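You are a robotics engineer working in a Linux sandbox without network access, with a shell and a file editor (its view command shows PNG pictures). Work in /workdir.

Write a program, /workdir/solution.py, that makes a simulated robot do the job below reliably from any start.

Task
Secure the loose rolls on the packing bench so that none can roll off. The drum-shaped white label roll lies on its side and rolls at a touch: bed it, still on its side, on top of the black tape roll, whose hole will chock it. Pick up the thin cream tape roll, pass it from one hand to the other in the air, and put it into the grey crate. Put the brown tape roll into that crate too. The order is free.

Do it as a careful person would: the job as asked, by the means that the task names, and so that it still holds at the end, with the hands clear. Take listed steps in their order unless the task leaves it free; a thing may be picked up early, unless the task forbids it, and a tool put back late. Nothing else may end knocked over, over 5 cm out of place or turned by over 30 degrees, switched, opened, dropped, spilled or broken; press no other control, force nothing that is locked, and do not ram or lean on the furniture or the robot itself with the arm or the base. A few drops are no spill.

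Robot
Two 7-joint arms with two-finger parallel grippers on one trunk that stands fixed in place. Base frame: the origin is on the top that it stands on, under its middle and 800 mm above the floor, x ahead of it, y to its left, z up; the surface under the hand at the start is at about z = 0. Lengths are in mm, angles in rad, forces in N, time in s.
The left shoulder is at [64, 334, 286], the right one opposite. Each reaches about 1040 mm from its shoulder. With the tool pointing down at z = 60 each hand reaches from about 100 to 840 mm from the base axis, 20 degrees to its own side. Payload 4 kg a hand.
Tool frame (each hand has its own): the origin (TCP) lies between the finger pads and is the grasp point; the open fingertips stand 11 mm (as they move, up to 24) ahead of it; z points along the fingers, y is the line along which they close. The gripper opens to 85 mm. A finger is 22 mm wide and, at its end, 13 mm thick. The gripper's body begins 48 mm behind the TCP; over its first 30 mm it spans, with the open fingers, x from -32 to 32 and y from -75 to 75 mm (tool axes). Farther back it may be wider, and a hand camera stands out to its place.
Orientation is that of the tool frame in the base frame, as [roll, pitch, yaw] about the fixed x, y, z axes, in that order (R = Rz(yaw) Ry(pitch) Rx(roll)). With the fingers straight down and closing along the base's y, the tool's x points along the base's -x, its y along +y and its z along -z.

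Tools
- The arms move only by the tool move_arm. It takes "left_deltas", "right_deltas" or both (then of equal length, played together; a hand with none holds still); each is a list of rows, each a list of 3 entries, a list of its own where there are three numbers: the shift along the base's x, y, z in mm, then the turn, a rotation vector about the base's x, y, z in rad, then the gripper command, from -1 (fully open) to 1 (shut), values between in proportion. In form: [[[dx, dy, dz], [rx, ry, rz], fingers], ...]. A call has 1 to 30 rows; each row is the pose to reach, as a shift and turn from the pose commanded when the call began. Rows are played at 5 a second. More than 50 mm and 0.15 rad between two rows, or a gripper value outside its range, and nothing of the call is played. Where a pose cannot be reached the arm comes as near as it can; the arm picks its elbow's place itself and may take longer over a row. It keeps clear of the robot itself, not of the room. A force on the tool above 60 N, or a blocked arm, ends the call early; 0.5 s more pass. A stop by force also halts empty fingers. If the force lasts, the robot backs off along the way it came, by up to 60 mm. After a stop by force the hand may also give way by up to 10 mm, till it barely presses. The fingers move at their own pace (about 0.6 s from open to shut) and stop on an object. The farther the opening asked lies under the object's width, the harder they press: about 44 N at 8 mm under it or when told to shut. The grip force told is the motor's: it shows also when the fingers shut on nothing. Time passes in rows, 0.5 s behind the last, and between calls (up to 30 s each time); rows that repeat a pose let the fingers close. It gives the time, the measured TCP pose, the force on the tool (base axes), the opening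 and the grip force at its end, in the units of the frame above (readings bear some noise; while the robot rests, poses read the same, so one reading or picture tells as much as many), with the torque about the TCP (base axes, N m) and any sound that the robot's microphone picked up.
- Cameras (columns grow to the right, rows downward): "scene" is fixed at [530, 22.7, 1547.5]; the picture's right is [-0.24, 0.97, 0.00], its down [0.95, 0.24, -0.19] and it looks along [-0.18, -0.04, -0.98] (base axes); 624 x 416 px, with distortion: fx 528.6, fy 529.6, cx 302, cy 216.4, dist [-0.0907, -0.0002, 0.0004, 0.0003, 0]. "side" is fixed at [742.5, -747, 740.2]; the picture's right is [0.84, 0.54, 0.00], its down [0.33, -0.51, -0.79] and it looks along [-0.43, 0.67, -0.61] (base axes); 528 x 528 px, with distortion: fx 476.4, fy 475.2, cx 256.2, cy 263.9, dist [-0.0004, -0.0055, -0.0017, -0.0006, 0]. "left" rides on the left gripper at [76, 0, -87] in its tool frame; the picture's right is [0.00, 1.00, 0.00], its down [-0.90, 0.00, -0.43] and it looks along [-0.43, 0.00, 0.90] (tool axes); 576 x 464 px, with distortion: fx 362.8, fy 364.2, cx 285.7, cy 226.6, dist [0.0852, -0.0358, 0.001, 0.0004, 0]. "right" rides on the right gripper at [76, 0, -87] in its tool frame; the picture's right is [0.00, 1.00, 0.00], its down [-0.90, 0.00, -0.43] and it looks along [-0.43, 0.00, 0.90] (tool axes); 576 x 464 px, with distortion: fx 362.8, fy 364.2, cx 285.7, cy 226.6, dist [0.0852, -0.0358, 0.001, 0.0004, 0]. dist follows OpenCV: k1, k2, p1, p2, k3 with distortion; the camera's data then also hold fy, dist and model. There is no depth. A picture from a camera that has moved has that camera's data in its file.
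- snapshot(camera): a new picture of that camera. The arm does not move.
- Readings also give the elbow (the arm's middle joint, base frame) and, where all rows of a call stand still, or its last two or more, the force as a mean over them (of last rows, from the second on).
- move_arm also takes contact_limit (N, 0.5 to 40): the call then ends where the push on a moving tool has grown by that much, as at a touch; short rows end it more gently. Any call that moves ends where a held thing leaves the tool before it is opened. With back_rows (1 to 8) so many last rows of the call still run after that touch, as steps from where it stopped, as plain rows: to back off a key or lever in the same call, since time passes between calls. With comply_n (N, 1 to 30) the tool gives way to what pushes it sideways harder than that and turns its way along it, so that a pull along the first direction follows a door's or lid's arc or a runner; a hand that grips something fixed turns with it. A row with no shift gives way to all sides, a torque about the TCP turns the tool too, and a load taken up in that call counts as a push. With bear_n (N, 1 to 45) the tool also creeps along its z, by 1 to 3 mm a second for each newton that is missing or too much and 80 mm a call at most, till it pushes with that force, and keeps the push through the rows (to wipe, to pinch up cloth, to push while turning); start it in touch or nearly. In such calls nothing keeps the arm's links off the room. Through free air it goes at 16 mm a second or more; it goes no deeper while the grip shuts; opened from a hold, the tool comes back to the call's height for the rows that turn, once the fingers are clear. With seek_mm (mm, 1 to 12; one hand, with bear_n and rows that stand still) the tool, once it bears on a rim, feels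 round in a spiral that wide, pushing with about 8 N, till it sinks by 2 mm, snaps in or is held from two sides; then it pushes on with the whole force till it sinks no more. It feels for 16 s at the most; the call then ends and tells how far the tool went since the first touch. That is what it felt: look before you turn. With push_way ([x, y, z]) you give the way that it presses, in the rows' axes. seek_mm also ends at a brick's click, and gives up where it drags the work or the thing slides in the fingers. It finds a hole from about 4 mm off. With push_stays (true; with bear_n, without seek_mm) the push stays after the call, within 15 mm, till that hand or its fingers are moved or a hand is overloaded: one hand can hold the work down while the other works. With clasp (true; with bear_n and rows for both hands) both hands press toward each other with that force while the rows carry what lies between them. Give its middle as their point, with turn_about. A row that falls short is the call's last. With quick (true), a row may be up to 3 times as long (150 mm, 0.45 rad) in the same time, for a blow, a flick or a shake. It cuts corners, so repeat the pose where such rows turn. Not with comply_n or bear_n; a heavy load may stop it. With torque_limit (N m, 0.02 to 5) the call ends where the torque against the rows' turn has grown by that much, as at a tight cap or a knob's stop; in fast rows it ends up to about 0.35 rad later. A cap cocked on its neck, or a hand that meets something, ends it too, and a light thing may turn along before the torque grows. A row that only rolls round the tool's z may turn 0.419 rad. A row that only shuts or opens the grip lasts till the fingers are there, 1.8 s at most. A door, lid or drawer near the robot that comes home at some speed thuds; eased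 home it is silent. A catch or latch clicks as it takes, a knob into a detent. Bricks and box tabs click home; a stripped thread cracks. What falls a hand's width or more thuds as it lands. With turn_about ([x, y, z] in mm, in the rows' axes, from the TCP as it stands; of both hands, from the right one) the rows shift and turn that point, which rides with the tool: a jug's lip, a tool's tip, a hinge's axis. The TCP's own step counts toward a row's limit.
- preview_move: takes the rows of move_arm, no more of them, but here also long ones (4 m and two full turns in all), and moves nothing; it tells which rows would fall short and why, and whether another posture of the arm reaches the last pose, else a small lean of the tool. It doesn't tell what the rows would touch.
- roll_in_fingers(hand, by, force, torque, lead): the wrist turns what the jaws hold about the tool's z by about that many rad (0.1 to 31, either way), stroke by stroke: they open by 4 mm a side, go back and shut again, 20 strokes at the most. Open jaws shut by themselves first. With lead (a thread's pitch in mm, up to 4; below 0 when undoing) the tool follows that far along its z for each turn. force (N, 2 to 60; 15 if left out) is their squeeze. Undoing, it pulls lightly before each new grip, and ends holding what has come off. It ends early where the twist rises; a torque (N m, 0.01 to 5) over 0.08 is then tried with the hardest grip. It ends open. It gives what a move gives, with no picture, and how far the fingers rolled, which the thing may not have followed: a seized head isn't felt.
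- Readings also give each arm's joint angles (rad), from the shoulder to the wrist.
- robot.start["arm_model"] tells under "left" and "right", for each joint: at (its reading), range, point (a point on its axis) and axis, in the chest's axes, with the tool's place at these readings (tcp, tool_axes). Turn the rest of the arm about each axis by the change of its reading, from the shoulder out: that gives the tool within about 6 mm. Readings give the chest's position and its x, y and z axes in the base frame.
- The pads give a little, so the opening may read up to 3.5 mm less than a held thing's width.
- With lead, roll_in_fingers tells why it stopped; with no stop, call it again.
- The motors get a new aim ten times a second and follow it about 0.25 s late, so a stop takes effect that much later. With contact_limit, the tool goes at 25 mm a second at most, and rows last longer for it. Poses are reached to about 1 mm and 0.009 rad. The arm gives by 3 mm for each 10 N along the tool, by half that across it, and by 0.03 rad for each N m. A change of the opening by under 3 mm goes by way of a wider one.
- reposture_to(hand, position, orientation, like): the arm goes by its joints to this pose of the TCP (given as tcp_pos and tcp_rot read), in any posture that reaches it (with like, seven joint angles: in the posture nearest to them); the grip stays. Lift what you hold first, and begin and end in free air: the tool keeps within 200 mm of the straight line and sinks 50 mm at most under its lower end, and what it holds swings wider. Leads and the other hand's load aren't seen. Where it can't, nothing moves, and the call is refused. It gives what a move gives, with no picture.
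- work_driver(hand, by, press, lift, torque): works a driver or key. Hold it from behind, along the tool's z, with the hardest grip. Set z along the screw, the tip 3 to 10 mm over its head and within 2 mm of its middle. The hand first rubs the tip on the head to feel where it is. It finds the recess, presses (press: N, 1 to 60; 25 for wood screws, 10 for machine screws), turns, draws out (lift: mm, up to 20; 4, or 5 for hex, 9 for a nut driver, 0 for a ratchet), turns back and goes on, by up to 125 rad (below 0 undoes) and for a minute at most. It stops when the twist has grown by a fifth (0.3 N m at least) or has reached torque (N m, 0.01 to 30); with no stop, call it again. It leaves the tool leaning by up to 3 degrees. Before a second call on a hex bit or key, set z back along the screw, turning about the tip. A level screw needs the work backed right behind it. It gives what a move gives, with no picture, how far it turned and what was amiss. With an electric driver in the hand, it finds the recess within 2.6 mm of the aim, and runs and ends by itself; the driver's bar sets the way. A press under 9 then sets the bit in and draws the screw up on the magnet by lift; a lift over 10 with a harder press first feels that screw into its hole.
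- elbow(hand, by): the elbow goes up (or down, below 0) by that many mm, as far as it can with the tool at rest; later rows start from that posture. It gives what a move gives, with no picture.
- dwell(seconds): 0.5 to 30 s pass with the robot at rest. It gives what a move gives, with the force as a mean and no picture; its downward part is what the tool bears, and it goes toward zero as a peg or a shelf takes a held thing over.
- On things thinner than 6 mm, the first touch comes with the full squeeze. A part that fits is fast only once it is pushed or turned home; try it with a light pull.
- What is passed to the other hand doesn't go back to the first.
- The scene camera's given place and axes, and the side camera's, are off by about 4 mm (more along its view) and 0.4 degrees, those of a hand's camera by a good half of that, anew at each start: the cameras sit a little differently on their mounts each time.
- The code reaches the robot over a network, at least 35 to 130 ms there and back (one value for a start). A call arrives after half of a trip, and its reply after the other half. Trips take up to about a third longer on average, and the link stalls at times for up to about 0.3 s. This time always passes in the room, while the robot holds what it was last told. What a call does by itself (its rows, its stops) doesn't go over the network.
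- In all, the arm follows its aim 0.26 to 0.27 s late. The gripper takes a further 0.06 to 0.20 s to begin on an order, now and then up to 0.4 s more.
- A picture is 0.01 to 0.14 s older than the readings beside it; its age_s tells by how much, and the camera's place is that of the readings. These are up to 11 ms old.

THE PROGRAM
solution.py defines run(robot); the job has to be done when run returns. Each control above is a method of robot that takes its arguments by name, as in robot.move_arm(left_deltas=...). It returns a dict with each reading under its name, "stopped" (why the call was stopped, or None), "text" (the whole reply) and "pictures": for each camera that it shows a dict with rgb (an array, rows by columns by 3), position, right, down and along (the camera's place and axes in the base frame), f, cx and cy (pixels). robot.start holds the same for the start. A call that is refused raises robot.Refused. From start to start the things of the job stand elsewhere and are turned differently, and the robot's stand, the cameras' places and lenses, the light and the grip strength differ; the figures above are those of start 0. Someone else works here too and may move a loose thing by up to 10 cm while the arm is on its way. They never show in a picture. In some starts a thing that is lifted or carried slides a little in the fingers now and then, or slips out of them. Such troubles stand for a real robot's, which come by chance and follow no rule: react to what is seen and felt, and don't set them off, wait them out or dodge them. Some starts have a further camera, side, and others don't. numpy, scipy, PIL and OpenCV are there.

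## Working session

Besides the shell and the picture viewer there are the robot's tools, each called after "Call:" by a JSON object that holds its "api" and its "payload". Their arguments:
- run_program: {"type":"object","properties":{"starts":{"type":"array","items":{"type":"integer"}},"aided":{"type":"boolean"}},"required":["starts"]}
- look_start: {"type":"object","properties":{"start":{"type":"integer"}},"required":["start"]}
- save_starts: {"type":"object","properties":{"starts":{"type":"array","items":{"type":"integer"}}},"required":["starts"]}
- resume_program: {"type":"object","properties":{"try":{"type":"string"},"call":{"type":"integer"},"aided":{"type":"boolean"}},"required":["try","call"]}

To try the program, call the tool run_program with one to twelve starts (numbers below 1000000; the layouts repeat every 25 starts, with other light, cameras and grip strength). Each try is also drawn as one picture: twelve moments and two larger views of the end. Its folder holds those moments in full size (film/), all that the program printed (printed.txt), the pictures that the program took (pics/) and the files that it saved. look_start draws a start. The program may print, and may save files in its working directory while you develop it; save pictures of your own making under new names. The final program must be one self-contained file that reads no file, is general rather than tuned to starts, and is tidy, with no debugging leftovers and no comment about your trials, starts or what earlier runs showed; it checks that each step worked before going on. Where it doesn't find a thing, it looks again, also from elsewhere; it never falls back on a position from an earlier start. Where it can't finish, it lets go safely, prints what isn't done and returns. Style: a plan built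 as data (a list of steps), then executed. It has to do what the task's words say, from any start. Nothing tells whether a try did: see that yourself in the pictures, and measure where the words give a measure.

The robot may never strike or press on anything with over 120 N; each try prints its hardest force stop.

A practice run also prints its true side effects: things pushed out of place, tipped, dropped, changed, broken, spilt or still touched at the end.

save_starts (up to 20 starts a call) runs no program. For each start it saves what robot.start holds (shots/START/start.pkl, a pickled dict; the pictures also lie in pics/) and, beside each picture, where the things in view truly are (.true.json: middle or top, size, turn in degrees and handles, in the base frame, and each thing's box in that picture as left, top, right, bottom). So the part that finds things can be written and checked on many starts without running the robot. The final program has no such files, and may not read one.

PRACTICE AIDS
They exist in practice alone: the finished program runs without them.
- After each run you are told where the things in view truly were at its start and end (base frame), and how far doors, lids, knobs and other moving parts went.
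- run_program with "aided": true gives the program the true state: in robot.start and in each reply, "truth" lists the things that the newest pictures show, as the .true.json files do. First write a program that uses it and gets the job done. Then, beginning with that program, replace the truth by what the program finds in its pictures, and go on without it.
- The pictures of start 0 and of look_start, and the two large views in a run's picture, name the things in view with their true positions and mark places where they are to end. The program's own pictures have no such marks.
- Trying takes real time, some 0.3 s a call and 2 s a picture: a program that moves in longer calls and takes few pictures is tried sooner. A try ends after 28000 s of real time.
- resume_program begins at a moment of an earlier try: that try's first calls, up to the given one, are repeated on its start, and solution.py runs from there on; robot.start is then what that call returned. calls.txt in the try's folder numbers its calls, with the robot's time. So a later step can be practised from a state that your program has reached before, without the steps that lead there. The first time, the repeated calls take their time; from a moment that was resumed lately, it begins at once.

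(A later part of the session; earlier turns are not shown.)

Call:
{"api": "run_program", "payload": {"starts": [9,20,3,7,8,10,24,4,5,6,11,14], "aided": true}}

```text
start 9: the program ran to its end; ended at 292 s after 169 calls; force stops 0; side effects: none; picture: runs/007_start9/film.png
truly, at the start (base frame, mm): label roll middle [321.0, -129.0, 40.0], turned -171.0 degrees; duct tape middle [550.0, -150.0, 24.0], turned 90.0 degrees; masking tape middle [473.0, -280.0, 13.0], turned -177.0 degrees; weighing tote middle [589.0, 125.0, 90.0], turned -10.0 degrees; parcel tape roll middle [756.0, -223.0, 24.0], turned -9.0 degrees; right box flap middle [280.0, -528.0, 319.0], turned to 112.0 degrees (shut 0.0, open 110.0)
truly, at the end (base frame, mm): label roll middle [540.0, -151.0, 86.0], turned -179.0 degrees; duct tape middle [551.0, -150.0, 24.0], turned 90.0 degrees; masking tape middle [510.0, 141.0, 17.0], turned -177.0 degrees; weighing tote middle [589.0, 125.0, 90.0], turned -10.0 degrees; parcel tape roll middle [668.0, 113.0, 28.0], turned 42.0 degrees; right box flap middle [280.0, -528.0, 319.0], turned to 112.0 degrees (shut 0.0, open 110.0); front box flap middle [474.0, -710.0, 316.0], turned to 108.0 degrees (shut 0.0, open 110.0)
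truly, parts that move: right box flap turns from 0 (shut) to 110 (open) degrees: 112 at the start, 112 to 112 on the way, 112 at the end; front box flap turns from 0 (shut) to 110 (open) degrees: 108 at the start, 108 to 108 on the way, 108 at the end
  setback: the cream tape roll is not where it was seen
  setback: the label roll lies askew on the black roll
  setback: the label roll is not over the hole
all done

start 20: the program ran to its end; ended at 228 s after 131 calls; force stops 0; side effects: none; picture: runs/007_start20/film.png
truly, at the start (base frame, mm): label roll middle [198.0, -79.0, 40.0], turned 80.0 degrees; duct tape middle [430.0, -144.0, 24.0], turned 74.0 degrees; masking tape middle [317.0, -357.0, 13.0], turned -43.0 degrees; weighing tote middle [400.0, 160.0, 90.0], turned -180.0 degrees; parcel tape roll middle [520.0, -371.0, 24.0], turned -50.0 degrees; right box flap middle [230.0, -528.0, 319.0], turned to 112.0 degrees (shut 0.0, open 110.0); front box flap middle [424.0, -710.0, 316.0], turned to 108.0 degrees (shut 0.0, open 110.0)
truly, at the end (base frame, mm): label roll middle [433.0, -132.0, 86.0], turned 76.0 degrees; duct tape middle [431.0, -144.0, 24.0], turned 74.0 degrees; masking tape middle [478.0, 161.0, 17.0], turned -4.0 degrees; weighing tote middle [400.0, 160.0, 90.0], turned -180.0 degrees; parcel tape roll middle [321.0, 191.0, 28.0], turned 21.0 degrees; right box flap middle [230.0, -528.0, 319.0], turned to 112.0 degrees (shut 0.0, open 110.0); front box flap middle [424.0, -710.0, 316.0], turned to 108.0 degrees (shut 0.0, open 110.0)
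truly, parts that move: right box flap turns from 0 (shut) to 110 (open) degrees: 112 at the start, 112 to 112 on the way, 112 at the end; front box flap turns from 0 (shut) to 110 (open) degrees: 108 at the start, 108 to 108 on the way, 108 at the end
  setback: the brown tape roll has moved
all done

start 3: the program ran to its end; ended at 211 s after 123 calls; force stops 0; side effects: none; picture: runs/007_start3/film.png
truly, at the start (base frame, mm): label roll middle [337.0, -71.0, 40.0], turned -49.0 degrees; duct tape middle [483.0, -79.0, 24.0], turned 163.0 degrees; masking tape middle [405.0, -312.0, 13.0], turned 15.0 degrees; weighing tote middle [400.0, 160.0, 90.0], turned -180.0 degrees; parcel tape roll middle [636.0, -296.0, 24.0], turned 82.0 degrees; right box flap middle [230.0, -528.0, 319.0], turned to 112.0 degrees (shut 0.0, open 110.0); front box flap middle [424.0, -710.0, 316.0], turned to 108.0 degrees (shut 0.0, open 110.0)
truly, at the end (base frame, mm): label roll middle [478.0, -69.0, 86.0], turned -60.0 degrees; duct tape middle [483.0, -79.0, 24.0], turned 163.0 degrees; masking tape middle [320.0, 162.0, 17.0], turned 44.0 degrees; weighing tote middle [400.0, 160.0, 90.0], turned -180.0 degrees; parcel tape roll middle [482.0, 191.0, 28.0], turned 90.0 degrees; right box flap middle [230.0, -528.0, 319.0], turned to 112.0 degrees (shut 0.0, open 110.0); front box flap middle [424.0, -710.0, 316.0], turned to 108.0 degrees (shut 0.0, open 110.0)
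truly, parts that move: right box flap turns from 0 (shut) to 110 (open) degrees: 112 at the start, 112 to 112 on the way, 112 at the end; front box flap turns from 0 (shut) to 110 (open) degrees: 108 at the start, 108 to 108 on the way, 108 at the end
all done

start 7: the program ran to its end; ended at 281 s after 176 calls; force stops 0; side effects: none; picture: runs/007_start7/film.png
truly, at the start (base frame, mm): label roll middle [239.0, -206.0, 40.0], turned 175.0 degrees; duct tape middle [473.0, -82.0, 24.0], turned 75.0 degrees; masking tape middle [339.0, -364.0, 13.0], turned -116.0 degrees; weighing tote middle [400.0, 160.0, 90.0], turned 180.0 degrees; parcel tape roll middle [583.0, -302.0, 24.0], turned -90.0 degrees; right box flap middle [230.0, -528.0, 319.0], turned to 112.0 degrees (shut 0.0, open 110.0)
truly, at the end (base frame, mm): label roll middle [465.0, -88.0, 86.0], turned -149.0 degrees; duct tape middle [475.0, -81.0, 24.0], turned 75.0 degrees; masking tape middle [478.0, 161.0, 17.0], turned 66.0 degrees; weighing tote middle [400.0, 160.0, 90.0], turned 180.0 degrees; parcel tape roll middle [319.0, 192.0, 28.0], turned -11.0 degrees; right box flap middle [230.0, -528.0, 319.0], turned to 112.0 degrees (shut 0.0, open 110.0); front box flap middle [423.0, -710.0, 316.0], turned to 108.0 degrees (shut 0.0, open 110.0)
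truly, parts that move: right box flap turns from 0 (shut) to 110 (open) degrees: 112 at the start, 112 to 112 on the way, 112 at the end; front box flap turns from 0 (shut) to 110 (open) degrees: 108 at the start, 108 to 108 on the way, 108 at the end
solution.py:232: RuntimeWarning: overflow encountered in multiply
  self.reach = cv2.distanceTransform((~footprint).astype(np.uint8), cv2.DIST_L2, 5) * self.CELL
  setback: the label roll has moved
  setback: the label roll has moved
all done

start 8: the program ran to its end; ended at 216 s after 124 calls; force stops 0; side effects: none; picture: runs/007_start8/film.png
truly, at the start (base frame, mm): label roll middle [218.0, -160.0, 40.0], turned -118.0 degrees; duct tape middle [486.0, -119.0, 24.0], turned 122.0 degrees; masking tape middle [320.0, -411.0, 13.0], turned 58.0 degrees; weighing tote middle [400.0, 160.0, 90.0], turned 180.0 degrees; parcel tape roll middle [520.0, -345.0, 24.0], turned -154.0 degrees; right box flap middle [230.0, -528.0, 319.0], turned to 112.0 degrees (shut 0.0, open 110.0); front box flap middle [423.0, -710.0, 316.0], turned to 108.0 degrees (shut 0.0, open 110.0); cardboard offcut middle [480.0, -487.0, 2.0], turned 130.0 degrees; back box flap middle [37.0, -710.0, 316.0], turned to 108.0 degrees (shut 0.0, open 110.0); open sample box middle [230.0, -710.0, 123.0], turned 90.0 degrees
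truly, at the end (base frame, mm): label roll middle [480.0, -129.0, 86.0], turned -120.0 degrees; duct tape middle [487.0, -119.0, 24.0], turned 122.0 degrees; masking tape middle [479.0, 159.0, 17.0], turned -83.0 degrees; weighing tote middle [400.0, 160.0, 90.0], turned 180.0 degrees; parcel tape roll middle [319.0, 159.0, 28.0], turned -92.0 degrees; right box flap middle [230.0, -528.0, 319.0], turned to 112.0 degrees (shut 0.0, open 110.0); front box flap middle [423.0, -710.0, 316.0], turned to 108.0 degrees (shut 0.0, open 110.0)
truly, parts that move: right box flap turns from 0 (shut) to 110 (open) degrees: 112 at the start, 112 to 112 on the way, 112 at the end; front box flap turns from 0 (shut) to 110 (open) degrees: 108 at the start, 108 to 108 on the way, 108 at the end; back box flap turns from 0 (shut) to 110 (open) degrees: 108 at the start, 108 to 108 on the way, 108 at the end
all done

start 10: the program ran to its end; ended at 236 s after 143 calls; force stops 0; side effects: none; picture: runs/007_start10/film.png
truly, at the start (base frame, mm): label roll middle [211.0, -179.0, 40.0], turned 105.0 degrees; duct tape middle [484.0, -129.0, 24.0], turned 97.0 degrees; masking tape middle [343.0, -260.0, 13.0], turned 9.0 degrees; weighing tote middle [435.0, 115.0, 90.0], turned -5.0 degrees; parcel tape roll middle [643.0, -229.0, 24.0], turned 166.0 degrees; right box flap middle [230.0, -528.0, 319.0], turned to 112.0 degrees (shut 0.0, open 110.0); front box flap middle [424.0, -710.0, 316.0], turned to 108.0 degrees (shut 0.0, open 110.0); cardboard offcut middle [480.0, -487.0, 2.0], turned 130.0 degrees
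truly, at the end (base frame, mm): label roll middle [479.0, -118.0, 85.0], turned 120.0 degrees; duct tape middle [484.0, -129.0, 24.0], turned 97.0 degrees; masking tape middle [357.0, 123.0, 17.0], turned 53.0 degrees; weighing tote middle [435.0, 115.0, 90.0], turned -5.0 degrees; parcel tape roll middle [519.0, 139.0, 28.0], turned 176.0 degrees; right box flap middle [230.0, -528.0, 319.0], turned to 112.0 degrees (shut 0.0, open 110.0); front box flap middle [424.0, -710.0, 316.0], turned to 108.0 degrees (shut 0.0, open 110.0)
truly, parts that move: right box flap turns from 0 (shut) to 110 (open) degrees: 112 at the start, 112 to 112 on the way, 112 at the end; front box flap turns from 0 (shut) to 110 (open) degrees: 108 at the start, 108 to 108 on the way, 108 at the end
  setback: the cream tape roll slipped out of the right hand
all done

start 24: the program ran to its end; ended at 295 s after 164 calls; force stops 0; side effects: none; picture: runs/007_start24/film.png
truly, at the start (base frame, mm): label roll middle [231.0, -264.0, 40.0], turned -81.0 degrees; duct tape middle [510.0, -299.0, 24.0], turned 78.0 degrees; masking tape middle [350.0, -320.0, 13.0], turned 90.0 degrees; weighing tote middle [400.0, 160.0, 90.0], turned -180.0 degrees; parcel tape roll middle [667.0, -315.0, 24.0], turned 58.0 degrees; right box flap middle [230.0, -528.0, 319.0], turned to 112.0 degrees (shut 0.0, open 110.0); front box flap middle [424.0, -710.0, 316.0], turned to 108.0 degrees (shut 0.0, open 110.0); cardboard offcut middle [480.0, -487.0, 2.0], turned 130.0 degrees
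truly, at the end (base frame, mm): label roll middle [290.0, -204.0, 40.0], turned -30.0 degrees; duct tape middle [511.0, -300.0, 24.0], turned 78.0 degrees; masking tape middle [479.0, 161.0, 17.0], turned -159.0 degrees; weighing tote middle [400.0, 160.0, 90.0], turned -180.0 degrees; parcel tape roll middle [318.0, 163.0, 28.0], turned 59.0 degrees; right box flap middle [230.0, -528.0, 319.0], turned to 112.0 degrees (shut 0.0, open 110.0); front box flap middle [424.0, -710.0, 316.0], turned to 108.0 degrees (shut 0.0, open 110.0)
truly, parts that move: right box flap turns from 0 (shut) to 110 (open) degrees: 112 at the start, 112 to 112 on the way, 112 at the end; front box flap turns from 0 (shut) to 110 (open) degrees: 108 at the start, 108 to 108 on the way, 108 at the end
  setback: the black tape roll has moved
  setback: the black tape roll does not lie flat
  setback: the black tape roll does not lie flat
  setback: the black tape roll does not lie flat
  setback: the black tape roll does not lie flat
  setback: the black tape roll does not lie flat
  setback: the black tape roll does not lie flat
  setback: the black tape roll does not lie flat
  setback: the black tape roll does not lie flat
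not done: pick up the label roll; bed the label roll on the black tape roll

start 4: the program ran to its end; ended at 218 s after 127 calls; force stops 0; side effects: none; picture: runs/007_start4/film.png
truly, at the start (base frame, mm): label roll middle [263.0, -134.0, 40.0], turned -43.0 degrees; duct tape middle [451.0, -101.0, 24.0], turned -178.0 degrees; masking tape middle [387.0, -293.0, 13.0], turned -45.0 degrees; weighing tote middle [400.0, 160.0, 90.0], turned 180.0 degrees; parcel tape roll middle [668.0, -281.0, 24.0], turned -83.0 degrees; right box flap middle [230.0, -528.0, 319.0], turned to 112.0 degrees (shut 0.0, open 110.0)
truly, at the end (base frame, mm): label roll middle [441.0, -95.0, 86.0], turned -30.0 degrees; duct tape middle [451.0, -101.0, 24.0], turned -178.0 degrees; masking tape middle [318.0, 160.0, 17.0], turned 83.0 degrees; weighing tote middle [400.0, 160.0, 90.0], turned -180.0 degrees; parcel tape roll middle [479.0, 190.0, 28.0], turned -67.0 degrees; right box flap middle [230.0, -528.0, 319.0], turned to 112.0 degrees (shut 0.0, open 110.0); front box flap middle [423.0, -710.0, 316.0], turned to 108.0 degrees (shut 0.0, open 110.0)
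truly, parts that move: right box flap turns from 0 (shut) to 110 (open) degrees: 112 at the start, 112 to 112 on the way, 112 at the end; front box flap turns from 0 (shut) to 110 (open) degrees: 108 at the start, 108 to 108 on the way, 108 at the end
  setback: the label roll has moved
all done

start 5: the program ran to its end; ended at 223 s after 129 calls; force stops 0; side effects: none; picture: runs/007_start5/film.png
truly, at the start (base frame, mm): label roll middle [184.0, -114.0, 40.0], turned -147.0 degrees; duct tape middle [444.0, -98.0, 24.0], turned 117.0 degrees; masking tape middle [323.0, -334.0, 13.0], turned 58.0 degrees; weighing tote middle [400.0, 160.0, 90.0], turned 180.0 degrees; parcel tape roll middle [559.0, -305.0, 24.0], turned 145.0 degrees; right box flap middle [230.0, -528.0, 319.0], turned to 112.0 degrees (shut 0.0, open 110.0)
truly, at the end (base frame, mm): label roll middle [435.0, -104.0, 86.0], turned -150.0 degrees; duct tape middle [445.0, -97.0, 24.0], turned 116.0 degrees; masking tape middle [478.0, 160.0, 17.0], turned -119.0 degrees; weighing tote middle [400.0, 160.0, 90.0], turned 180.0 degrees; parcel tape roll middle [319.0, 189.0, 28.0], turned -134.0 degrees; right box flap middle [230.0, -528.0, 319.0], turned to 112.0 degrees (shut 0.0, open 110.0)
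truly, parts that move: right box flap turns from 0 (shut) to 110 (open) degrees: 112 at the start, 112 to 112 on the way, 112 at the end; front box flap turns from 0 (shut) to 110 (open) degrees: 108 at the start, 108 to 108 on the way, 108 at the end
solution.py:232: RuntimeWarning: overflow encountered in multiply
  self.reach = cv2.distanceTransform((~footprint).astype(np.uint8), cv2.DIST_L2, 5) * self.CELL
  setback: the brown tape roll has moved
all done

start 6: the program ran to its end; ended at 213 s after 122 calls; force stops 0; side effects: none; picture: runs/007_start6/film.png
truly, at the start (base frame, mm): label roll middle [189.0, -130.0, 40.0], turned -100.0 degrees; duct tape middle [462.0, -167.0, 24.0], turned 148.0 degrees; masking tape middle [377.0, -340.0, 13.0], turned 18.0 degrees; weighing tote middle [373.0, 113.0, 90.0], turned -178.0 degrees; parcel tape roll middle [536.0, -363.0, 24.0], turned 136.0 degrees; right box flap middle [230.0, -528.0, 319.0], turned to 112.0 degrees (shut 0.0, open 110.0)
truly, at the end (base frame, mm): label roll middle [466.0, -155.0, 85.0], turned -105.0 degrees; duct tape middle [462.0, -167.0, 24.0], turned 148.0 degrees; masking tape middle [291.0, 110.0, 17.0], turned 43.0 degrees; weighing tote middle [373.0, 113.0, 90.0], turned -177.0 degrees; parcel tape roll middle [449.0, 146.0, 28.0], turned 150.0 degrees; right box flap middle [230.0, -528.0, 319.0], turned to 112.0 degrees (shut 0.0, open 110.0); front box flap middle [423.0, -710.0, 316.0], turned to 108.0 degrees (shut 0.0, open 110.0)
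truly, parts that move: right box flap turns from 0 (shut) to 110 (open) degrees: 112 at the start, 112 to 112 on the way, 112 at the end; front box flap turns from 0 (shut) to 110 (open) degrees: 108 at the start, 108 to 108 on the way, 108 at the end
solution.py:232: RuntimeWarning: overflow encountered in multiply
  self.reach = cv2.distanceTransform((~footprint).astype(np.uint8), cv2.DIST_L2, 5) * self.CELL
all done

start 11: the program ran to its end; ended at 244 s after 148 calls; force stops 0; side effects: none; picture: runs/007_start11/film.png
truly, at the start (base frame, mm): label roll middle [242.0, -235.0, 40.0], turned -42.0 degrees; duct tape middle [489.0, -126.0, 24.0], turned -180.0 degrees; masking tape middle [410.0, -301.0, 13.0], turned 25.0 degrees; weighing tote middle [493.0, 143.0, 90.0], turned 0.0 degrees; parcel tape roll middle [559.0, -361.0, 24.0], turned -95.0 degrees; right box flap middle [230.0, -528.0, 319.0], turned to 112.0 degrees (shut 0.0, open 110.0)
truly, at the end (base frame, mm): label roll middle [482.0, -118.0, 86.0], turned -46.0 degrees; duct tape middle [491.0, -126.0, 24.0], turned -180.0 degrees; masking tape middle [412.0, 145.0, 17.0], turned 31.0 degrees; weighing tote middle [493.0, 143.0, 90.0], turned 0.0 degrees; parcel tape roll middle [572.0, 144.0, 28.0], turned -100.0 degrees; right box flap middle [230.0, -528.0, 319.0], turned to 112.0 degrees (shut 0.0, open 110.0); front box flap middle [424.0, -710.0, 316.0], turned to 108.0 degrees (shut 0.0, open 110.0)
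truly, parts that move: right box flap turns from 0 (shut) to 110 (open) degrees: 112 at the start, 112 to 112 on the way, 112 at the end; front box flap turns from 0 (shut) to 110 (open) degrees: 108 at the start, 108 to 108 on the way, 108 at the end
  setback: the label roll has moved
all done

start 14: the program ran to its end; ended at 221 s after 127 calls; force stops 0; side effects: none; picture: runs/007_start14/film.png
truly, at the start (base frame, mm): label roll middle [258.0, -145.0, 40.0], turned -50.0 degrees; duct tape middle [515.0, -101.0, 24.0], turned 84.0 degrees; masking tape middle [347.0, -397.0, 13.0], turned -76.0 degrees; weighing tote middle [365.0, 136.0, 90.0], turned -3.0 degrees; parcel tape roll middle [640.0, -330.0, 24.0], turned -166.0 degrees; right box flap middle [230.0, -528.0, 319.0], turned to 112.0 degrees (shut 0.0, open 110.0)
truly, at the end (base frame, mm): label roll middle [506.0, -108.0, 85.0], turned 30.0 degrees; duct tape middle [516.0, -101.0, 24.0], turned 84.0 degrees; masking tape middle [446.0, 132.0, 17.0], turned 42.0 degrees; weighing tote middle [365.0, 136.0, 90.0], turned -3.0 degrees; parcel tape roll middle [288.0, 171.0, 28.0], turned -86.0 degrees; right box flap middle [230.0, -528.0, 319.0], turned to 112.0 degrees (shut 0.0, open 110.0); front box flap middle [423.0, -710.0, 316.0], turned to 108.0 degrees (shut 0.0, open 110.0)
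truly, parts that move: right box flap turns from 0 (shut) to 110 (open) degrees: 112 at the start, 112 to 112 on the way, 112 at the end; front box flap turns from 0 (shut) to 110 (open) degrees: 108 at the start, 108 to 108 on the way, 108 at the end
all done
```

```bash
cd /workdir/runs; ls 007_start24; grep -n "" 007_start24/log.txt | sed -n '/find the black\|pick up the label/,$p' | cut -c1-210 | head -70; cat ../dev/f70.txt
```

```text
calls.txt
film
film.png
log.txt
pics
printed.txt
s001_scene.pkl
s004_left.pkl
s008_right.pkl
s009_scene.pkl
s013_left.pkl
s019_right.pkl
s021_right.pkl
s027_right.pkl
s031_right.pkl
s035_left.pkl
s037_left.pkl
s048_left.pkl
s055_left.pkl
s062_right.pkl
s064_right.pkl
s070_right.pkl
s075_right.pkl
s082_right.pkl
s088_right.pkl
s090_right.pkl
s096_right.pkl
s099_right.pkl
s101_right.pkl
s104_right.pkl
s108_right.pkl
s118_right.pkl
s120_right.pkl
s126_right.pkl
s129_right.pkl
s139_right.pkl
s141_right.pkl
s147_right.pkl
s150_right.pkl
s162_left.pkl
solution.py
start.pkl
94:pick up the label roll
95:      m #84 t168.9 move r [362 162 289] o39.1 F[ 0.  -0.1 -0.7] q[ 1.1  0.7  0.1  1.  -0.   1.5 -2.6]  
96:      m #85 t172.6 move r [ 267 -258  290] o39.1 F[ 0.6  0.7 -0.4] q[ 0.5  0.1  0.2  1.9 -0.   1.5 -1.7]  
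97:      m #86 t174.3 move r [ 263 -259  135] o39.1 F[ 0.4 -0.2 -0.8] q[ 0.4  0.3  0.2  2.2 -0.1  1.  -1.6]  
98:      m #87 t175.6 move r [ 263 -259  136] o85.3 F[0.5 0.8 0.2] q[ 0.4  0.3  0.2  2.2 -0.1  1.  -1.6]  
99:    chose the label roll: right cost 12 0.2s slant 20 x[ 0.2 -1.   0. ]
100:    sight #88 0.3s label s0.46 c[ 231.5 -264.    40. ] tilt90.0 yaw99 ERR[0.5 0.  0. ] T(99,3)
101:      m #89 t177.6 move r [ 244 -262   78] o85.3 F[ 0.2 -0.4  0.2] q[ 0.4  0.5  0.2  2.3 -0.2  0.7 -1.5]  
102:    spot #90 1.2s ('None', 'label roll')
103:    sight #90 1.5s label s0.38 c[ 231.6 -263.8   40. ] tilt90.0 yaw100 ERR[0.6 0.2 0. ] T(99,3)
104:      m #91 t181.0 move r [ 244 -262   76] o85.3 F[0.5 1.2 1. ] q[ 0.4  0.5  0.2  2.3 -0.2  0.7 -1.5]  
105:      m #92 t183.8 move r [ 231 -264   38] o85.3 F[-0.3  0.3  0.2] q[ 0.4  0.6  0.1  2.4 -0.2  0.5 -1.5]  
106:      m #93 t185.5 move r [ 232 -264   38] o79.9 F[-0.3 -0.3  0.5] q[ 0.4  0.6  0.1  2.4 -0.2  0.5 -1.5]  
107:      m #94 t186.8 move r [ 238 -263   57] o79.9 F[ 0.4  0.1 -3.3] q[ 0.4  0.5  0.2  2.3 -0.2  0.6 -1.5]  
108:      m #95 t188.1 move r [ 259 -258  114] o79.9 F[ 0.3 -0.4 -3.6] q[ 0.4  0.4  0.2  2.2 -0.1  0.9 -1.5]  
109:    in_air #96 0.3s label s0.45 c[ 259.7 -258.1  115.2] tilt89.9 yaw100 ERR[ 0.7 -0.1 -0.8] T(99,3)
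110:    load right label [-0.3 -0.6 -1. ] [-57.3  -0.3  -0. ]
111:bed the label roll on the black tape roll
112:      m #98 t194.2 move r [ 507 -290  125] o79.9 F[-0.8  0.1 -2.9] q[ 0.2  0.5  0.2  1.8 -0.1  0.8 -1.3]  
113:    chose the black tape roll: right cost 1 0.2s slant 0 x[ 0.3 -1.   0. ]
114:    in_air #99 0.3s label s0.49 c[ 506.5 -289.4  126.7] tilt90.0 yaw105 ERR[-0.5 -0.4 -0.3] T(105,17)
115:    load right label [-0.6  0.1 -1.3] [-57.3  -0.1   0. ]
116:    sight #99 0.3s black s0.63 c[ 510.8 -297.2   28.6] tilt5.1 yaw85 ERR[0.8 1.8 4.6] T(78,0)
117:      m #100 t196.2 move r [ 507 -291  110] o79.9 F[ 0.4  0.9 -3.2] q[ 0.1  0.6  0.1  1.8 -0.2  0.8 -1.2]  
118:    in_air #101 0.3s label s0.50 c[ 507.1 -290.6  111.2] tilt85.3 yaw105 ERR[ 0.1  0.4 -0.8] T(105,19)
119:    load right label [-0.  -0.2 -0.7] [-57.3  -0.3   0. ]
120:    sight #101 0.2s black s0.64 c[ 510.7 -295.9   31. ] tilt9.2 yaw95 ERR[0.7 3.1 7. ] T(78,0)
121:      m #102 t197.9 move r [ 508 -293  105] o79.9 F[-0.1  0.1 -3.7] q[ 0.   0.6  0.1  1.8 -0.3  0.8 -1.1]  
122:      m #103 t199.8 move r [ 508 -294   89] o79.9 F[ 0.1 -0.1 -3.7] q[ 0.   0.6  0.1  1.8 -0.3  0.8 -1.1] stopped in row 5 (right hand): the force on the tool changed by as much as  
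123:    in_air #104 0.2s label s0.47 c[ 508.3 -294.1   90. ] tilt80.6 yaw105 ERR[ 0.3 -0.1 -1. ] T(105,21)
124:    load right label [-0.1 -0.  -1.1] [-57.3  -0.2  -0.1]
125:      m #105 t202.0 move r [ 508 -294  129] o79.9 F[-0.4 -1.2 -2.8] q[ 0.   0.5  0.1  1.8 -0.3  0.9 -1.1]  
126:  setback: the black tape roll has moved
127:bed the label roll on the black tape roll
128:  setback: the black tape roll does not lie flat
129:bed the label roll on the black tape roll
130:  setback: the black tape roll does not lie flat
131:bed the label roll on the black tape roll
132:  setback: the black tape roll does not lie flat
133:      m #107 t207.8 move r [ 292 -203  130] o79.9 F[ 1.  -0.2 -3.9] q[ 0.5  0.2  0.1  2.3 -0.   0.6 -1.5]  
134:    chose a free place: right cost 58 0.1s slant 0 x[ 0.5 -0.9  0. ]
135:    in_air #108 0.2s label s0.49 c[ 291.7 -203.   130.8] tilt89.7 yaw120 ERR[-0.3  0.  -1.2] T(120,17)
136:    load right label [-0.1 -0.2 -0.8] [-57.3  -0.2  -0.1]
137:      m #109 t211.8 move r [ 289 -205   57] o79.9 F[ 0.4  0.8 -2.6] q[ 0.5  0.4  0.   2.4 -0.1  0.3 -1.5]  
138:      m #110 t213.9 move r [ 289 -205   38] o79.9 F[-0.3  1.4 -1.8] q[ 0.5  0.5  0.   2.5 -0.1  0.2 -1.5] stopped in row 7 (right hand): the force on the tool changed by as much as  
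139:      m #111 t215.1 move r [ 289 -205   38] o85.1 F[1.1 0.2 1. ] q[ 0.5  0.5  0.   2.5 -0.1  0.2 -1.5]  
140:      m #112 t216.8 move r [ 291 -204   62] o85.1 F[-0.3  1.   0.4] q[ 0.5  0.4  0.   2.4 -0.1  0.3 -1.5]  
141:      m #113 t218.1 move r [ 290 -205   99] o85.1 F[-0.4  0.  -0.6] q[ 0.5  0.3  0.1  2.4 -0.   0.5 -1.5]  
142:      m #114 t219.2 move r [ 290 -204  158] o85.1 F[ 0.6 -0.2  0.3] q[ 0.6  0.1  0.1  2.3 -0.   0.7 -1.5]  
143:pick up the label roll
144:      m #115 t221.6 move r [ 289 -204  331] o85.1 F[ 0.4 -0.5 -0.7] q[ 0.6 -0.1  0.1  1.9  0.   1.4 -1.6]  
145:      m #116 t224.1 repo r [ 289 -204  330] o85.1 F[-0.5 -0.2  0.7] q[-0.  -0.1 -0.4  1.9 -0.1  1.4 -1.5]  
146:      m #117 t225.8 move r [ 288 -205  140] o85.1 F[ 0.4 -0.2  0.7] q[ 0.   0.2 -0.5  2.3  0.2  0.7 -1.7]  
147:    chose the label roll: right cost 0 0.4s slant 0 x[ 0.5 -0.9  0. ]
148:    sight #118 0.2s label s0.47 c[ 288.2 -206.1   40. ] tilt90.0 yaw120 ERR[ 1.2 -0.1  0. ] T(120,19)
149:      m #119 t227.7 move r [ 287 -206   78] o85.1 F[0.3 0.1 0.8] q[ 0.2  0.4 -0.4  2.4  0.4  0.4 -2. ]  
150:    sight #120 0.2s label s0.50 c[ 287.8 -206.    40. ] tilt90.0 yaw120 ERR[ 0.8 -0.   0. ] T(120,19)
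151:      m #121 t229.0 move r [ 289 -207   80] o85.1 F[ 0.6 -0.2 -0.5] q[ 0.2  0.4 -0.4  2.4  0.4  0.4 -1.9]  
152:      m #122 t231.9 move r [ 288 -205   37] o85.1 F[-0.2 -0.3  0.1] q[ 0.3  0.5 -0.2  2.4  0.5  0.2 -2. ]  
153:      m #123 t233.2 move r [ 288 -205   37] o79.3 F[-0.5 -0.2  0.7] q[ 0.3  0.5 -0.2  2.4  0.5  0.2 -2. ]  
154:      m #124 t234.7 move r [ 288 -206   58] o79.3 F[-0.6 -0.3 -3.9] q[ 0.2  0.5 -0.3  2.4  0.4  0.3 -2. ]  
155:      m #125 t236.0 move r [ 288 -207  120] o79.3 F[ 0.4  1.5 -3. ] q[ 0.1  0.3 -0.5  2.3  0.2  0.6 -1.8]  
156:    in_air #126 0.2s label s0.50 c[ 288.8 -206.5  121.3] tilt89.9 yaw120 ERR[-0.2 -0.5 -0.7] T(120,20)
157:    load right label [ 0.3 -0.6 -1.5] [-57.3  -0.    0.3]
158:bed the label roll on the black tape roll
159:  setback: the black tape roll does not lie flat
160:bed the label roll on the black tape roll
161:  setback: the black tape roll does not lie flat
162:bed the label roll on the black tape roll
163:  setback: the black tape roll does not lie flat
/workdir/dev/lib.py:788: UserWarning: Gimbal lock detected. Setting third angle to zero since it is not possible to uniquely determine all angles.
  if self.take(self.robot.move_arm(**rows, **limits))["stopped"]:
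/workdir/dev/lib.py:811: UserWarning: Gimbal lock detected. Setting third angle to zero since it is not possible to uniquely determine all angles.
  reply = self.robot.reposture_to(hand=hand.side, position=pose[:3, 3].tolist(), like=joints.tolist(),
```

```bash
cd /workdir/runs; grep -n "" 007_start9/log.txt | sed -n '/pick up the label/,$p' | cut -c1-200 | head -120
```

```text
108:pick up the label roll
109:      m #93 t194.7 move r [642  78 289] o38.7 F[ 0.2  0.5 -0.4] q[ 0.5  0.8 -0.2  0.8  0.1  1.2 -1.3]  
110:      m #94 t197.3 move r [ 320 -131  291] o38.7 F[-0.7  0.5  0.5] q[ 0.3  0.1 -0.4  1.8  0.   1.2 -0.6]  
111:      m #95 t198.7 move r [ 321 -130  142] o38.7 F[0.3 0.4 1. ] q[ 0.4  0.3 -0.3  2.1  0.1  0.7 -0.7]  
112:      m #96 t199.9 move r [ 321 -131  142] o85.0 F[ 0.2 -0.4  0.2] q[ 0.4  0.3 -0.3  2.1  0.1  0.7 -0.7]  
113:    chose the label roll: right cost 3 0.1s slant 0 x[1.  0.1 0. ]
114:    sight #97 0.2s label s0.44 c[ 322.  -129.8   40. ] tilt90.0 yaw8 ERR[ 1.  -0.8  0. ] T(9,3)
115:      m #98 t201.7 move r [ 323 -130   79] o85.0 F[-0.6 -0.1  0.1] q[ 0.4  0.5 -0.3  2.2  0.2  0.5 -0.8]  
116:    spot #99 1.0s label s0.36 c[ 321.6 -129.8   40. ] tilt90.0 yaw8 ERR[ 0.6 -0.8  0. ] T(9,3)
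117:    sight #99 1.2s label s0.36 c[ 321.6 -129.8   40. ] tilt90.0 yaw8 ERR[ 0.6 -0.8  0. ] T(9,3)
118:      m #100 t203.8 move r [ 322 -130   80] o85.0 F[-0.2 -0.9  0.3] q[ 0.4  0.5 -0.3  2.2  0.2  0.5 -0.8]  
119:      m #101 t206.6 move r [ 322 -129   36] o85.0 F[-0.3  0.2  0. ] q[ 0.5  0.6 -0.2  2.2  0.3  0.4 -0.8]  
120:      m #102 t208.2 move r [ 322 -129   37] o79.4 F[-0.5  0.3  1. ] q[ 0.5  0.6 -0.2  2.2  0.3  0.4 -0.8]  
121:      m #103 t209.4 move r [ 322 -128   57] o79.4 F[-0.2 -0.3 -2.5] q[ 0.5  0.5 -0.2  2.2  0.3  0.4 -0.8]  
122:      m #104 t210.8 move r [ 322 -129  117] o79.4 F[-0.4 -0.9 -3.1] q[ 0.4  0.4 -0.3  2.2  0.2  0.6 -0.7]  
123:    in_air #105 0.2s label s0.43 c[ 321.2 -129.4  119.7] tilt89.9 yaw8 ERR[ 0.2 -0.4 -0.3] T(9,3)
124:    load right label [-0.5  0.7 -2.5] [57.3  0.1  0.3]
125:bed the label roll on the black tape roll
126:      m #107 t215.6 move r [ 539 -154  124] o79.4 F[-0.2 -0.5 -3.7] q[ 0.2  0.7 -0.3  1.5  0.2  1.  -0.3]  
127:    chose the black tape roll: right cost 1 0.1s slant 0 x[1.  0.3 0. ]
128:    in_air #108 0.2s label s0.46 c[ 538.8 -155.2  127.1] tilt89.9 yaw15 ERR[ 0.8 -1.2 -0.9] T(15,3)
129:    load right label [-0.4  1.  -2.7] [57.3  0.1  0.2]
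130:    sight #108 0.2s black s0.63 c[ 549.8 -150.9   24. ] tilt0.0 yaw0 ERR[-0.2 -0.9  0. ] T(90,0)
131:      m #109 t217.4 move r [ 537 -152  102] o79.4 F[ 0.4 -0.4 -3.6] q[ 0.2  0.7 -0.3  1.6  0.2  0.9 -0.3]  
132:    in_air #110 0.2s label s0.46 c[ 536.3 -153.6  105. ] tilt90.0 yaw15 ERR[ 0.3 -0.6 -1. ] T(15,3)
133:    load right label [-0.8  0.9 -2.5] [57.3  0.   0.2]
134:    sight #110 0.2s black s0.63 c[ 549.6 -151.    24. ] tilt0.0 yaw0 ERR[-0.4 -1.   0. ] T(90,0)
135:      m #111 t218.7 move r [ 537 -153   95] o79.4 F[ 0.6 -0.5 -3.8] q[ 0.2  0.7 -0.3  1.6  0.3  0.9 -0.3]  
136:      m #112 t220.3 move r [ 539 -154   85] o79.4 F[-0.3  0.6 -3. ] q[ 0.2  0.7 -0.3  1.6  0.3  0.9 -0.3] stopped in row 5 (right hand): the force on the tool changed by as much as  
137:    in_air #113 0.2s label s0.45 c[ 538.6 -155.2   87.2] tilt89.7 yaw15 ERR[ 0.6 -1.2 -0.8] T(15,3)
138:    load right label [-0.7  1.2 -2.5] [57.3  0.   0.3]
139:    sight #113 0.2s black s0.58 c[ 548.9 -151.2   27.2] tilt4.1 yaw17 ERR[-1.1 -1.2  3.2] T(90,0)
140:      m #114 t222.0 move r [ 539 -154   85] o85.3 F[-0.3  0.8 -0.4] q[ 0.2  0.7 -0.3  1.6  0.3  0.9 -0.3]  
141:      m #115 t223.6 move r [ 539 -154  108] o85.3 F[ 0.3 -0.1  0.2] q[ 0.2  0.7 -0.3  1.6  0.2  0.9 -0.3]  
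142:      m #116 t224.8 move r [ 539 -154  144] o85.3 F[-0.2  0.5 -0.4] q[ 0.2  0.7 -0.3  1.5  0.2  1.  -0.3]  
143:      m #118 t226.2 move r [ 564 -140  239] o85.3 F[-0.4  0.  -0.9] q[ 0.2  0.6 -0.4  1.2  0.2  1.3 -0. ]  
144:    chose a lookout: right cost 1 0.0s slant 0 x[0.9 0.5 0. ]
145:    spot #120 0.6s ('None', 'black tape roll')
146:    sight #120 0.9s label s0.45 c[ 540.2 -153.6   84. ] tilt86.9 yaw16 ERR[ 0.2 -0.6 -2. ] T(16,4)
147:    sight #120 0.2s black s0.56 c[ 548.  -151.6   22.4] tilt7.2 yaw30 ERR[-2.  -1.6 -1.6] T(90,0)
148:  setback: the label roll lies askew on the black roll
149:pick up the label roll
150:      m #122 t230.8 move r [ 544 -153  185] o85.3 F[-0.3  0.4  0.3] q[ 0.2  0.7 -0.3  1.4  0.2  1.2 -0.2]  
151:    chose the label roll: right cost 6 0.1s slant 3 x[ 1.   0.3 -0.1]
152:    spot #123 0.5s ('None', 'black tape roll')
153:    sight #123 0.9s label s0.47 c[ 540.2 -153.6   85.6] tilt86.9 yaw15 ERR[ 0.2 -0.6 -0.4] T(16,4)
154:      m #124 t233.3 move r [ 542 -153  124] o85.3 F[ 0.4  0.7 -0.1] q[ 0.2  0.7 -0.3  1.5  0.2  1.  -0.3]  
155:    spot #125 0.5s ('None', 'black tape roll')
156:    sight #125 0.9s label s0.41 c[ 540.  -153.8   85.8] tilt86.9 yaw15 ERR[-0.  -0.8 -0.2] T(16,4)
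157:      m #126 t235.2 move r [ 542 -153  124] o85.3 F[ 0.1 -0.1  0.9] q[ 0.2  0.7 -0.3  1.5  0.2  1.  -0.3]  
158:      m #127 t238.1 move r [ 541 -154   82] o85.3 F[-0.7 -0.5 -0.8] q[ 0.2  0.8 -0.3  1.5  0.2  0.9 -0.3]  
159:      m #128 t239.6 move r [ 540 -154   83] o79.9 F[ 0.  -0.7  0.7] q[ 0.2  0.8 -0.3  1.5  0.2  1.  -0.3]  
160:      m #129 t240.8 move r [ 542 -153  102] o79.9 F[ 0.  -0.7 -3.5] q[ 0.2  0.8 -0.3  1.5  0.2  1.  -0.3]  
161:      m #130 t242.2 move r [ 545 -152  163] o79.9 F[ 0.1  0.  -3.9] q[ 0.2  0.7 -0.3  1.4  0.2  1.2 -0.2]  
162:    in_air #131 0.2s label s0.48 c[ 545.  -153.3  165.8] tilt86.7 yaw15 ERR[ 0.  -1.3 -0.2] T(16,4)
163:    load right label [-0.4  0.8 -2.8] [57.3  0.2 -0. ]
164:bed the label roll on the black tape roll
165:      m #133 t245.7 move r [ 535 -154  124] o79.9 F[ 0.4  0.  -3. ] q[ 0.2  0.7 -0.3  1.6  0.2  0.9 -0.3]  
166:    chose the black tape roll: right cost 0 0.1s slant 0 x[ 1.   0.3 -0. ]
167:    in_air #134 0.3s label s0.47 c[ 534.8 -155.   126.4] tilt90.0 yaw15 ERR[ 0.8 -1.  -0.6] T(15,2)
168:    load right label [-0.5  0.9 -2.9] [57.3  0.2  0. ]
169:    sight #134 0.2s black s0.61 c[ 551.  -151.1   24. ] tilt0.0 yaw0 ERR[ 0.  -1.1  0. ] T(90,0)
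170:      m #135 t247.6 move r [ 533 -157  102] o79.9 F[-0.2 -0.5 -2.4] q[ 0.1  0.6 -0.3  1.7  0.2  0.7 -0.3]  
171:    in_air #136 0.2s label s0.46 c[ 532.  -158.3  104.4] tilt83.0 yaw14 ERR[ 0.  -1.3 -0.6] T(15,8)
172:    load right label [-0.8  0.9 -2.3] [57.3  0.1  0. ]
173:    sight #136 0.2s black s0.61 c[ 552.5 -150.9   24. ] tilt0.0 yaw0 ERR[ 1.5 -0.9  0. ] T(90,0)
174:      m #137 t249.0 move r [ 534 -157   92] o79.9 F[ 0.3 -1.  -3.9] q[ 0.1  0.7 -0.3  1.7  0.3  0.7 -0.3]  
175:      m #138 t250.2 move r [ 534 -158   89] o79.9 F[-0.5  0.3 -1.6] q[ 0.1  0.7 -0.3  1.7  0.3  0.7 -0.3] stopped in row 3 (right hand): the force on the tool changed by as much as  
176:    in_air #139 0.3s label s0.47 c[ 533.3 -158.4   92.1] tilt83.3 yaw15 ERR[ 0.3 -0.4  0.1] T(15,8)
177:    load right label [-0.5  0.7 -2.9] [57.3  0.2  0.1]
178:    sight #139 0.2s black s0.64 c[ 552.5 -150.7   24. ] tilt0.0 yaw0 ERR[ 1.5 -0.7  0. ] T(90,0)
179:      m #140 t252.5 move r [ 533 -157  130] o79.9 F[ 1.2  0.  -3.5] q[ 0.1  0.6 -0.3  1.7  0.2  0.8 -0.3]  
180:  setback: the label roll is not over the hole
181:bed the label roll on the black tape roll
182:      m #142 t256.6 move r [ 540 -149  124] o79.9 F[ 0.2 -0.8 -3.6] q[ 0.2  0.7 -0.2  1.5  0.2  0.9 -0.5]  
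183:    chose the black tape roll: right cost 1 0.1s slant 0 x[1. 0. 0.]
184:    in_air #143 0.2s label s0.51 c[ 539.3 -150.   126.7] tilt89.6 yaw0 ERR[ 0.3 -1.  -0.3] T(0,1)
185:    load right label [-0.2  1.  -2.6] [57.3  0.1  0. ]
186:    sight #143 0.2s black s0.63 c[ 549.8 -151.    24. ] tilt0.0 yaw0 ERR[-1.2 -1.   0. ] T(90,0)
187:      m #144 t258.4 move r [ 537 -150  104] o79.9 F[-0.4  0.9 -3. ] q[ 0.2  0.7 -0.2  1.6  0.2  0.9 -0.5]  
188:    in_air #145 0.3s label s0.51 c[ 537.  -151.2  107. ] tilt89.9 yaw180 ERR[ 0.  -1.2 -1. ] T(0,2)
189:    load right label [-0.3  0.7 -2.9] [57.3  0.1  0.1]
190:    sight #145 0.3s black s0.62 c[ 549.8 -151.1   24. ] tilt0.0 yaw0 ERR[-1.2 -1.1  0. ] T(90,0)
191:      m #146 t260.0 move r [ 537 -150   95] o79.9 F[-0.4 -0.3 -3.5] q[ 0.2  0.7 -0.2  1.6  0.2  0.9 -0.5]  
192:      m #147 t261.6 move r [ 538 -151   85] o79.9 F[-0.2 -0.1 -3.2] q[ 0.2  0.7 -0.2  1.6  0.2  0.8 -0.5] stopped in row 5 (right hand): the force on the tool changed by as much as  
193:    in_air #148 0.3s label s0.51 c[ 537.1 -151.7   87.2] tilt89.9 yaw180 ERR[ 0.1 -0.7 -0.8] T(0,2)
194:    load right label [-0.6  0.9 -2.5] [57.3  0.1  0.3]
195:    sight #148 0.2s black s0.60 c[ 549.5 -151.3   24. ] tilt0.0 yaw0 ERR[-1.5 -1.3  0. ] T(90,0)
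196:      T 263.6 #149 label roll [537.0, -151.0, 88.0] -> [540.0, -151.0, 86.0] yaw -179.0 tilt 6
197:      m #149 t263.6 move r [ 538 -151   85] o85.4 F[-0.5 -0.3  0.5] q[ 0.2  0.7 -0.2  1.6  0.2  0.8 -0.5]  
198:      m #150 t265.1 move r [ 537 -150  108] o85.4 F[0.6 0.3 0.4] q[ 0.2  0.7 -0.2  1.6  0.2  0.9 -0.5]  
199:      m #151 t266.1 move r [ 537 -150  146] o85.4 F[ 0.5 -0.2 -0.3] q[ 0.2  0.6 -0.2  1.5  0.2  1.  -0.5]  
200:      m #153 t268.1 move r [ 564 -138  236] o85.4 F[-0.6  0.7  0.5] q[ 0.2  0.6 -0.4  1.2  0.2  1.3  0. ]  
201:    chose a lookout: right cost 2 0.1s slant 0 x[0.9 0.5 0. ]
202:    spot #155 0.5s ('None', 'black tape roll')
203:    sight #155 0.7s label s0.41 c[ 540.4 -151.1   84.5] tilt84.8 yaw1 ERR[ 0.4 -0.1 -1.5] T(1,6)
204:    sight #155 0.2s black s0.60 c[ 552.6 -150.7   24. ] tilt0.0 yaw0 ERR[ 1.6 -0.7  0. ] T(90,0)
205:check the result
206:      m #157 t276.4 move r [ 409 -400  487] o85.4 F[ 0.4  0.4 -0.4] q[-0.1  0.1  0.1  1.1 -0.   1.9 -1.3]  
207:    chose the rest pose: right cost 0 0.1s slant 0 x[ 0. -1.  0.]
208:      m #159 t278.4 move l [437 286 444] o84.9 F[0.4 0.1 0.3] q[ 0.3 -0.1  0.2  1.6 -0.1  1.3 -1.6]  
209:    chose a lookout: left cost 11 0.5s slant 20 x[ 0.   1.  -0.1]
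210:    spot #161 0.9s ('None', 'label roll')
211:      m #163 t283.4 move l [411 401 487] o84.9 F[ 0.2  1.3 -0.2] q[ 0.1  0.1  0.4  1.1 -0.1  1.9 -1.3]  
212:    chose the rest pose: left cost 0 0.0s slant 0 x[0. 1. 0.]
213:      m #165 t286.0 move r [ 542 -183  234] o85.4 F[-0.5  0.3  0.4] q[ 0.3  0.5 -0.   1.4  0.   1.2 -1.9]  
214:    chose a lookout: right cost 0 0.1s slant 0 x[-0. -1.  0.]
215:    spot #167 0.5s ('None', 'black tape roll')
216:    sight #167 0.8s label s0.59 c[ 539.7 -151.2   85.1] tilt84.7 yaw1 ERR[-0.3 -0.2 -0.9] T(1,6)
217:    sight #167 0.2s black s0.55 c[ 551.8 -151.1   24. ] tilt0.0 yaw0 ERR[ 0.8 -1.1  0. ] T(90,0)
218:take the hands clear
219:      m #169 t291.5 move r [ 409 -398  485] o85.4 F[-0.2 -0.1  1.3] q[-0.1  0.1  0.1  1.1 -0.   1.9 -1.4]  
220:    chose the rest pose: right cost 0 0.1s slant 0 x[ 0. -1.  0.]
221:all done
222:cpu 69
```

```bash
cd /workdir/runs; for s in 7 4 11 20 5; do echo "== $s"; grep -B9 -A1 "setback" 007_start$s/log.txt | cut -c1-170; done
```

```text
== 7
    load right label [-0.2  1.   0.5] [57.3  0.2  0.9]
    sight #103 0.2s black s0.60 c[472.2 -84.1  24. ] tilt0.0 yaw0 ERR[-0.8 -2.1  0. ] T(75,0)
      T 193.7 #104 label roll [462.0, -91.0, 88.0] -> [462.0, -88.0, 85.0] yaw -149.0 tilt 25
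      m #104 t193.7 move r [462 -90  88] o85.2 F[0.5 0.3 0.2] q[ 0.2  0.7 -0.6  1.7  0.5  0.8 -0.5]  
      m #105 t195.3 move r [461 -91 113] o85.2 F[0.3 0.4 0.5] q[ 0.2  0.7 -0.6  1.7  0.5  0.9 -0.4]  
      m #106 t196.4 move r [461 -92 150] o85.2 F[-0.1 -0.1 -0.4] q[ 0.1  0.6 -0.6  1.7  0.4  1.  -0.4]  
      m #108 t197.8 move r [489 -75 239] o85.2 F[ 0.3  0.3 -0.7] q[ 0.2  0.6 -0.6  1.4  0.4  1.3 -0.3]  
    chose a lookout: right cost 0 0.0s slant 0 x[0.9 0.5 0. ]
    spot #110 0.4s ('None', 'black tape roll')
  setback: the label roll has moved
pick up the label roll
--
    in_air #129 0.2s label s0.53 c[462.8 -88.9  87.5] tilt89.9 yaw30 ERR[-0.2 -0.9 -0.5] T(30,20)
    load right label [-0.3  0.6 -1.9] [56.3  0.1 10.5]
    sight #129 0.2s black s0.64 c[473.7 -83.3  24. ] tilt0.0 yaw0 ERR[-0.3 -1.3  0. ] T(75,0)
      m #130 t223.2 move r [463 -88  86] o85.3 F[0.3 0.  0.9] q[ 0.3  0.6 -0.5  1.9  0.6  0.6 -0.6]  
      m #131 t224.6 move r [459 -90 110] o85.3 F[ 0.5 -1.1 -0.4] q[ 0.2  0.6 -0.5  1.9  0.6  0.6 -0.6]  
      m #132 t225.7 move r [452 -92 145] o85.3 F[-0.3  0.  -0.7] q[ 0.2  0.5 -0.6  1.9  0.5  0.7 -0.5]  
      m #134 t227.0 move r [489 -75 236] o85.3 F[ 0.1 -0.6  0.2] q[ 0.2  0.6 -0.6  1.4  0.3  1.3 -0.3]  
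    chose a lookout: right cost 1 0.0s slant 0 x[0.9 0.5 0. ]
    spot #136 0.6s ('None', 'black tape roll')
  setback: the label roll has moved
pick up the label roll
== 4
pick up the label roll
      m #82 t160.2 move r [437 178 290] o39.0 F[ 0.5 -0.2 -0.1] q[ 0.7  0.7 -0.4  0.9  0.3  1.4 -2.4]  
      m #83 t162.7 move r [ 265 -133  290] o39.0 F[ 0.7 -0.3  0. ] q[ 0.1 -0.  -0.6  1.9 -0.   1.2 -1.5]  
      T 164.1 #84 label roll [263.0, -134.0, 40.0] -> [288.0, -148.0, 40.0] yaw -37.0 tilt 14
      m #84 t164.1 move r [ 260 -134  142] o39.0 F[ 1.1  0.5 -1. ] q[ 0.3  0.3 -0.6  2.3  0.2  0.7 -1.8]  
      T 165.2 #85 label roll [288.0, -148.0, 40.0] -> [318.0, -174.0, 40.0] yaw -34.0 tilt 43
      m #85 t165.2 move r [ 260 -134  142] o85.1 F[ 0.4 -0.2 -0.3] q[ 0.3  0.3 -0.6  2.3  0.2  0.7 -1.8]  
    chose the label roll: right cost 2 0.2s slant 0 x[ 0.7 -0.7  0. ]
    spot #86 1.0s label s0.56 c[ 317.  -169.9   40. ] tilt90.0 yaw146 ERR[-1.   4.1  0. ] T(146,43)
  setback: the label roll has moved
pick up the label roll
== 11
    load right label [-0.4 -0.1 -2.5] [-57.3  -0.2  -0.5]
    sight #101 0.2s black s0.61 c[ 488.8 -125.4   24. ] tilt0.0 yaw0 ERR[-0.2  0.6  0. ] T(0,0)
      T 189.5 #102 label roll [480.0, -116.0, 88.0] -> [480.0, -117.0, 84.0] yaw -45.0 tilt 22
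      m #102 t189.5 move r [ 480 -117   85] o85.3 F[-0.2  0.2 -0.8] q[ 0.3  0.7 -0.2  1.7  0.2  0.8 -1.4]  
      m #103 t191.1 move r [ 481 -117  110] o85.3 F[-0.2  0.6 -0.1] q[ 0.3  0.6 -0.3  1.7  0.2  0.8 -1.4]  
      m #104 t192.2 move r [ 480 -117  146] o85.3 F[ 0.9 -0.2  0.1] q[ 0.3  0.6 -0.3  1.7  0.2  0.9 -1.4]  
      m #106 t193.5 move r [ 506 -132  238] o85.3 F[ 0.1 -0.1 -0.7] q[ 0.2  0.5 -0.3  1.4  0.2  1.2 -1.1]  
    chose a lookout: right cost 1 0.0s slant 0 x[ 0.9 -0.5  0. ]
    spot #108 0.4s ('None', 'black tape roll')
  setback: the label roll has moved
pick up the label roll
== 20
      m #58 t121.6 move l [407 400 482] o85.1 F[ 0.9 -0.4 -1. ] q[-0.   0.1  0.2  1.2 -0.   1.9 -1.3]  
    chose the rest pose: left cost 0 0.1s slant 0 x[0. 1. 0.]
      m #60 t124.8 move r [ 478 -368  146] o85.2 F[ 0.4  0.5 -0.1] q[-0.1  0.5  0.   1.8 -0.   0.8 -1.5]  
      m #61 t126.0 move r [ 478 -368  146] o42.7 F[-0.4  0.6 -0.1] q[-0.1  0.5  0.   1.8 -0.   0.8 -1.5]  
    chose the brown tape roll: right cost 0 0.1s slant 0 x[-0. -1. -0.]
    sight #62 0.3s brown s0.55 c[ 520.3 -369.7   24. ] tilt0.0 yaw0 ERR[0.3 1.3 0. ] T(130,0)
      T 127.9 #63 parcel tape roll [520.0, -371.0, 24.0] -> [582.0, -373.0, 24.0] yaw -51.0 tilt 0
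      m #63 t127.9 move r [ 474 -370   84] o42.7 F[0.  0.1 0.1] q[-0.1  0.6  0.   1.9 -0.   0.7 -1.5]  
    spot #64 0.7s brown s0.40 c[ 582.7 -372.8   24. ] tilt0.0 yaw0 ERR[0.7 0.2 0. ] T(129,0)
  setback: the brown tape roll has moved
pick up the brown tape roll
== 5
    chose the rest pose: left cost 0 0.1s slant 0 x[0. 1. 0.]
      m #59 t124.7 move r [ 516 -307  145] o85.0 F[ 0.7  0.  -0.1] q[ 0.   0.5 -0.   1.7  0.   0.9 -1.6]  
      m #60 t125.9 move r [ 516 -307  146] o42.4 F[-0.6 -0.8  0.4] q[ 0.   0.5 -0.   1.7  0.   0.9 -1.6]  
    chose the brown tape roll: right cost 0 0.1s slant 0 x[-0. -1. -0.]
    sight #61 0.3s brown s0.55 c[ 559.7 -305.    24. ] tilt0.0 yaw0 ERR[0.7 0.  0. ] T(145,0)
      T 127.7 #62 parcel tape roll [559.0, -305.0, 24.0] -> [529.0, -237.0, 24.0] yaw 145.0 tilt 0
      m #62 t127.7 move r [ 516 -304   84] o42.4 F[-0.5 -0.7  0. ] q[ 0.   0.6 -0.   1.8  0.   0.7 -1.6]  
      T 127.7 #63 parcel tape roll [529.0, -237.0, 24.0] -> [527.0, -233.0, 24.0] yaw 145.0 tilt 0
    spot #63 0.7s brown s0.50 c[ 529.3 -237.1   24. ] tilt0.0 yaw0 ERR[ 2.3 -4.1  0. ] T(145,0)
  setback: the brown tape roll has moved
pick up the brown tape roll
```

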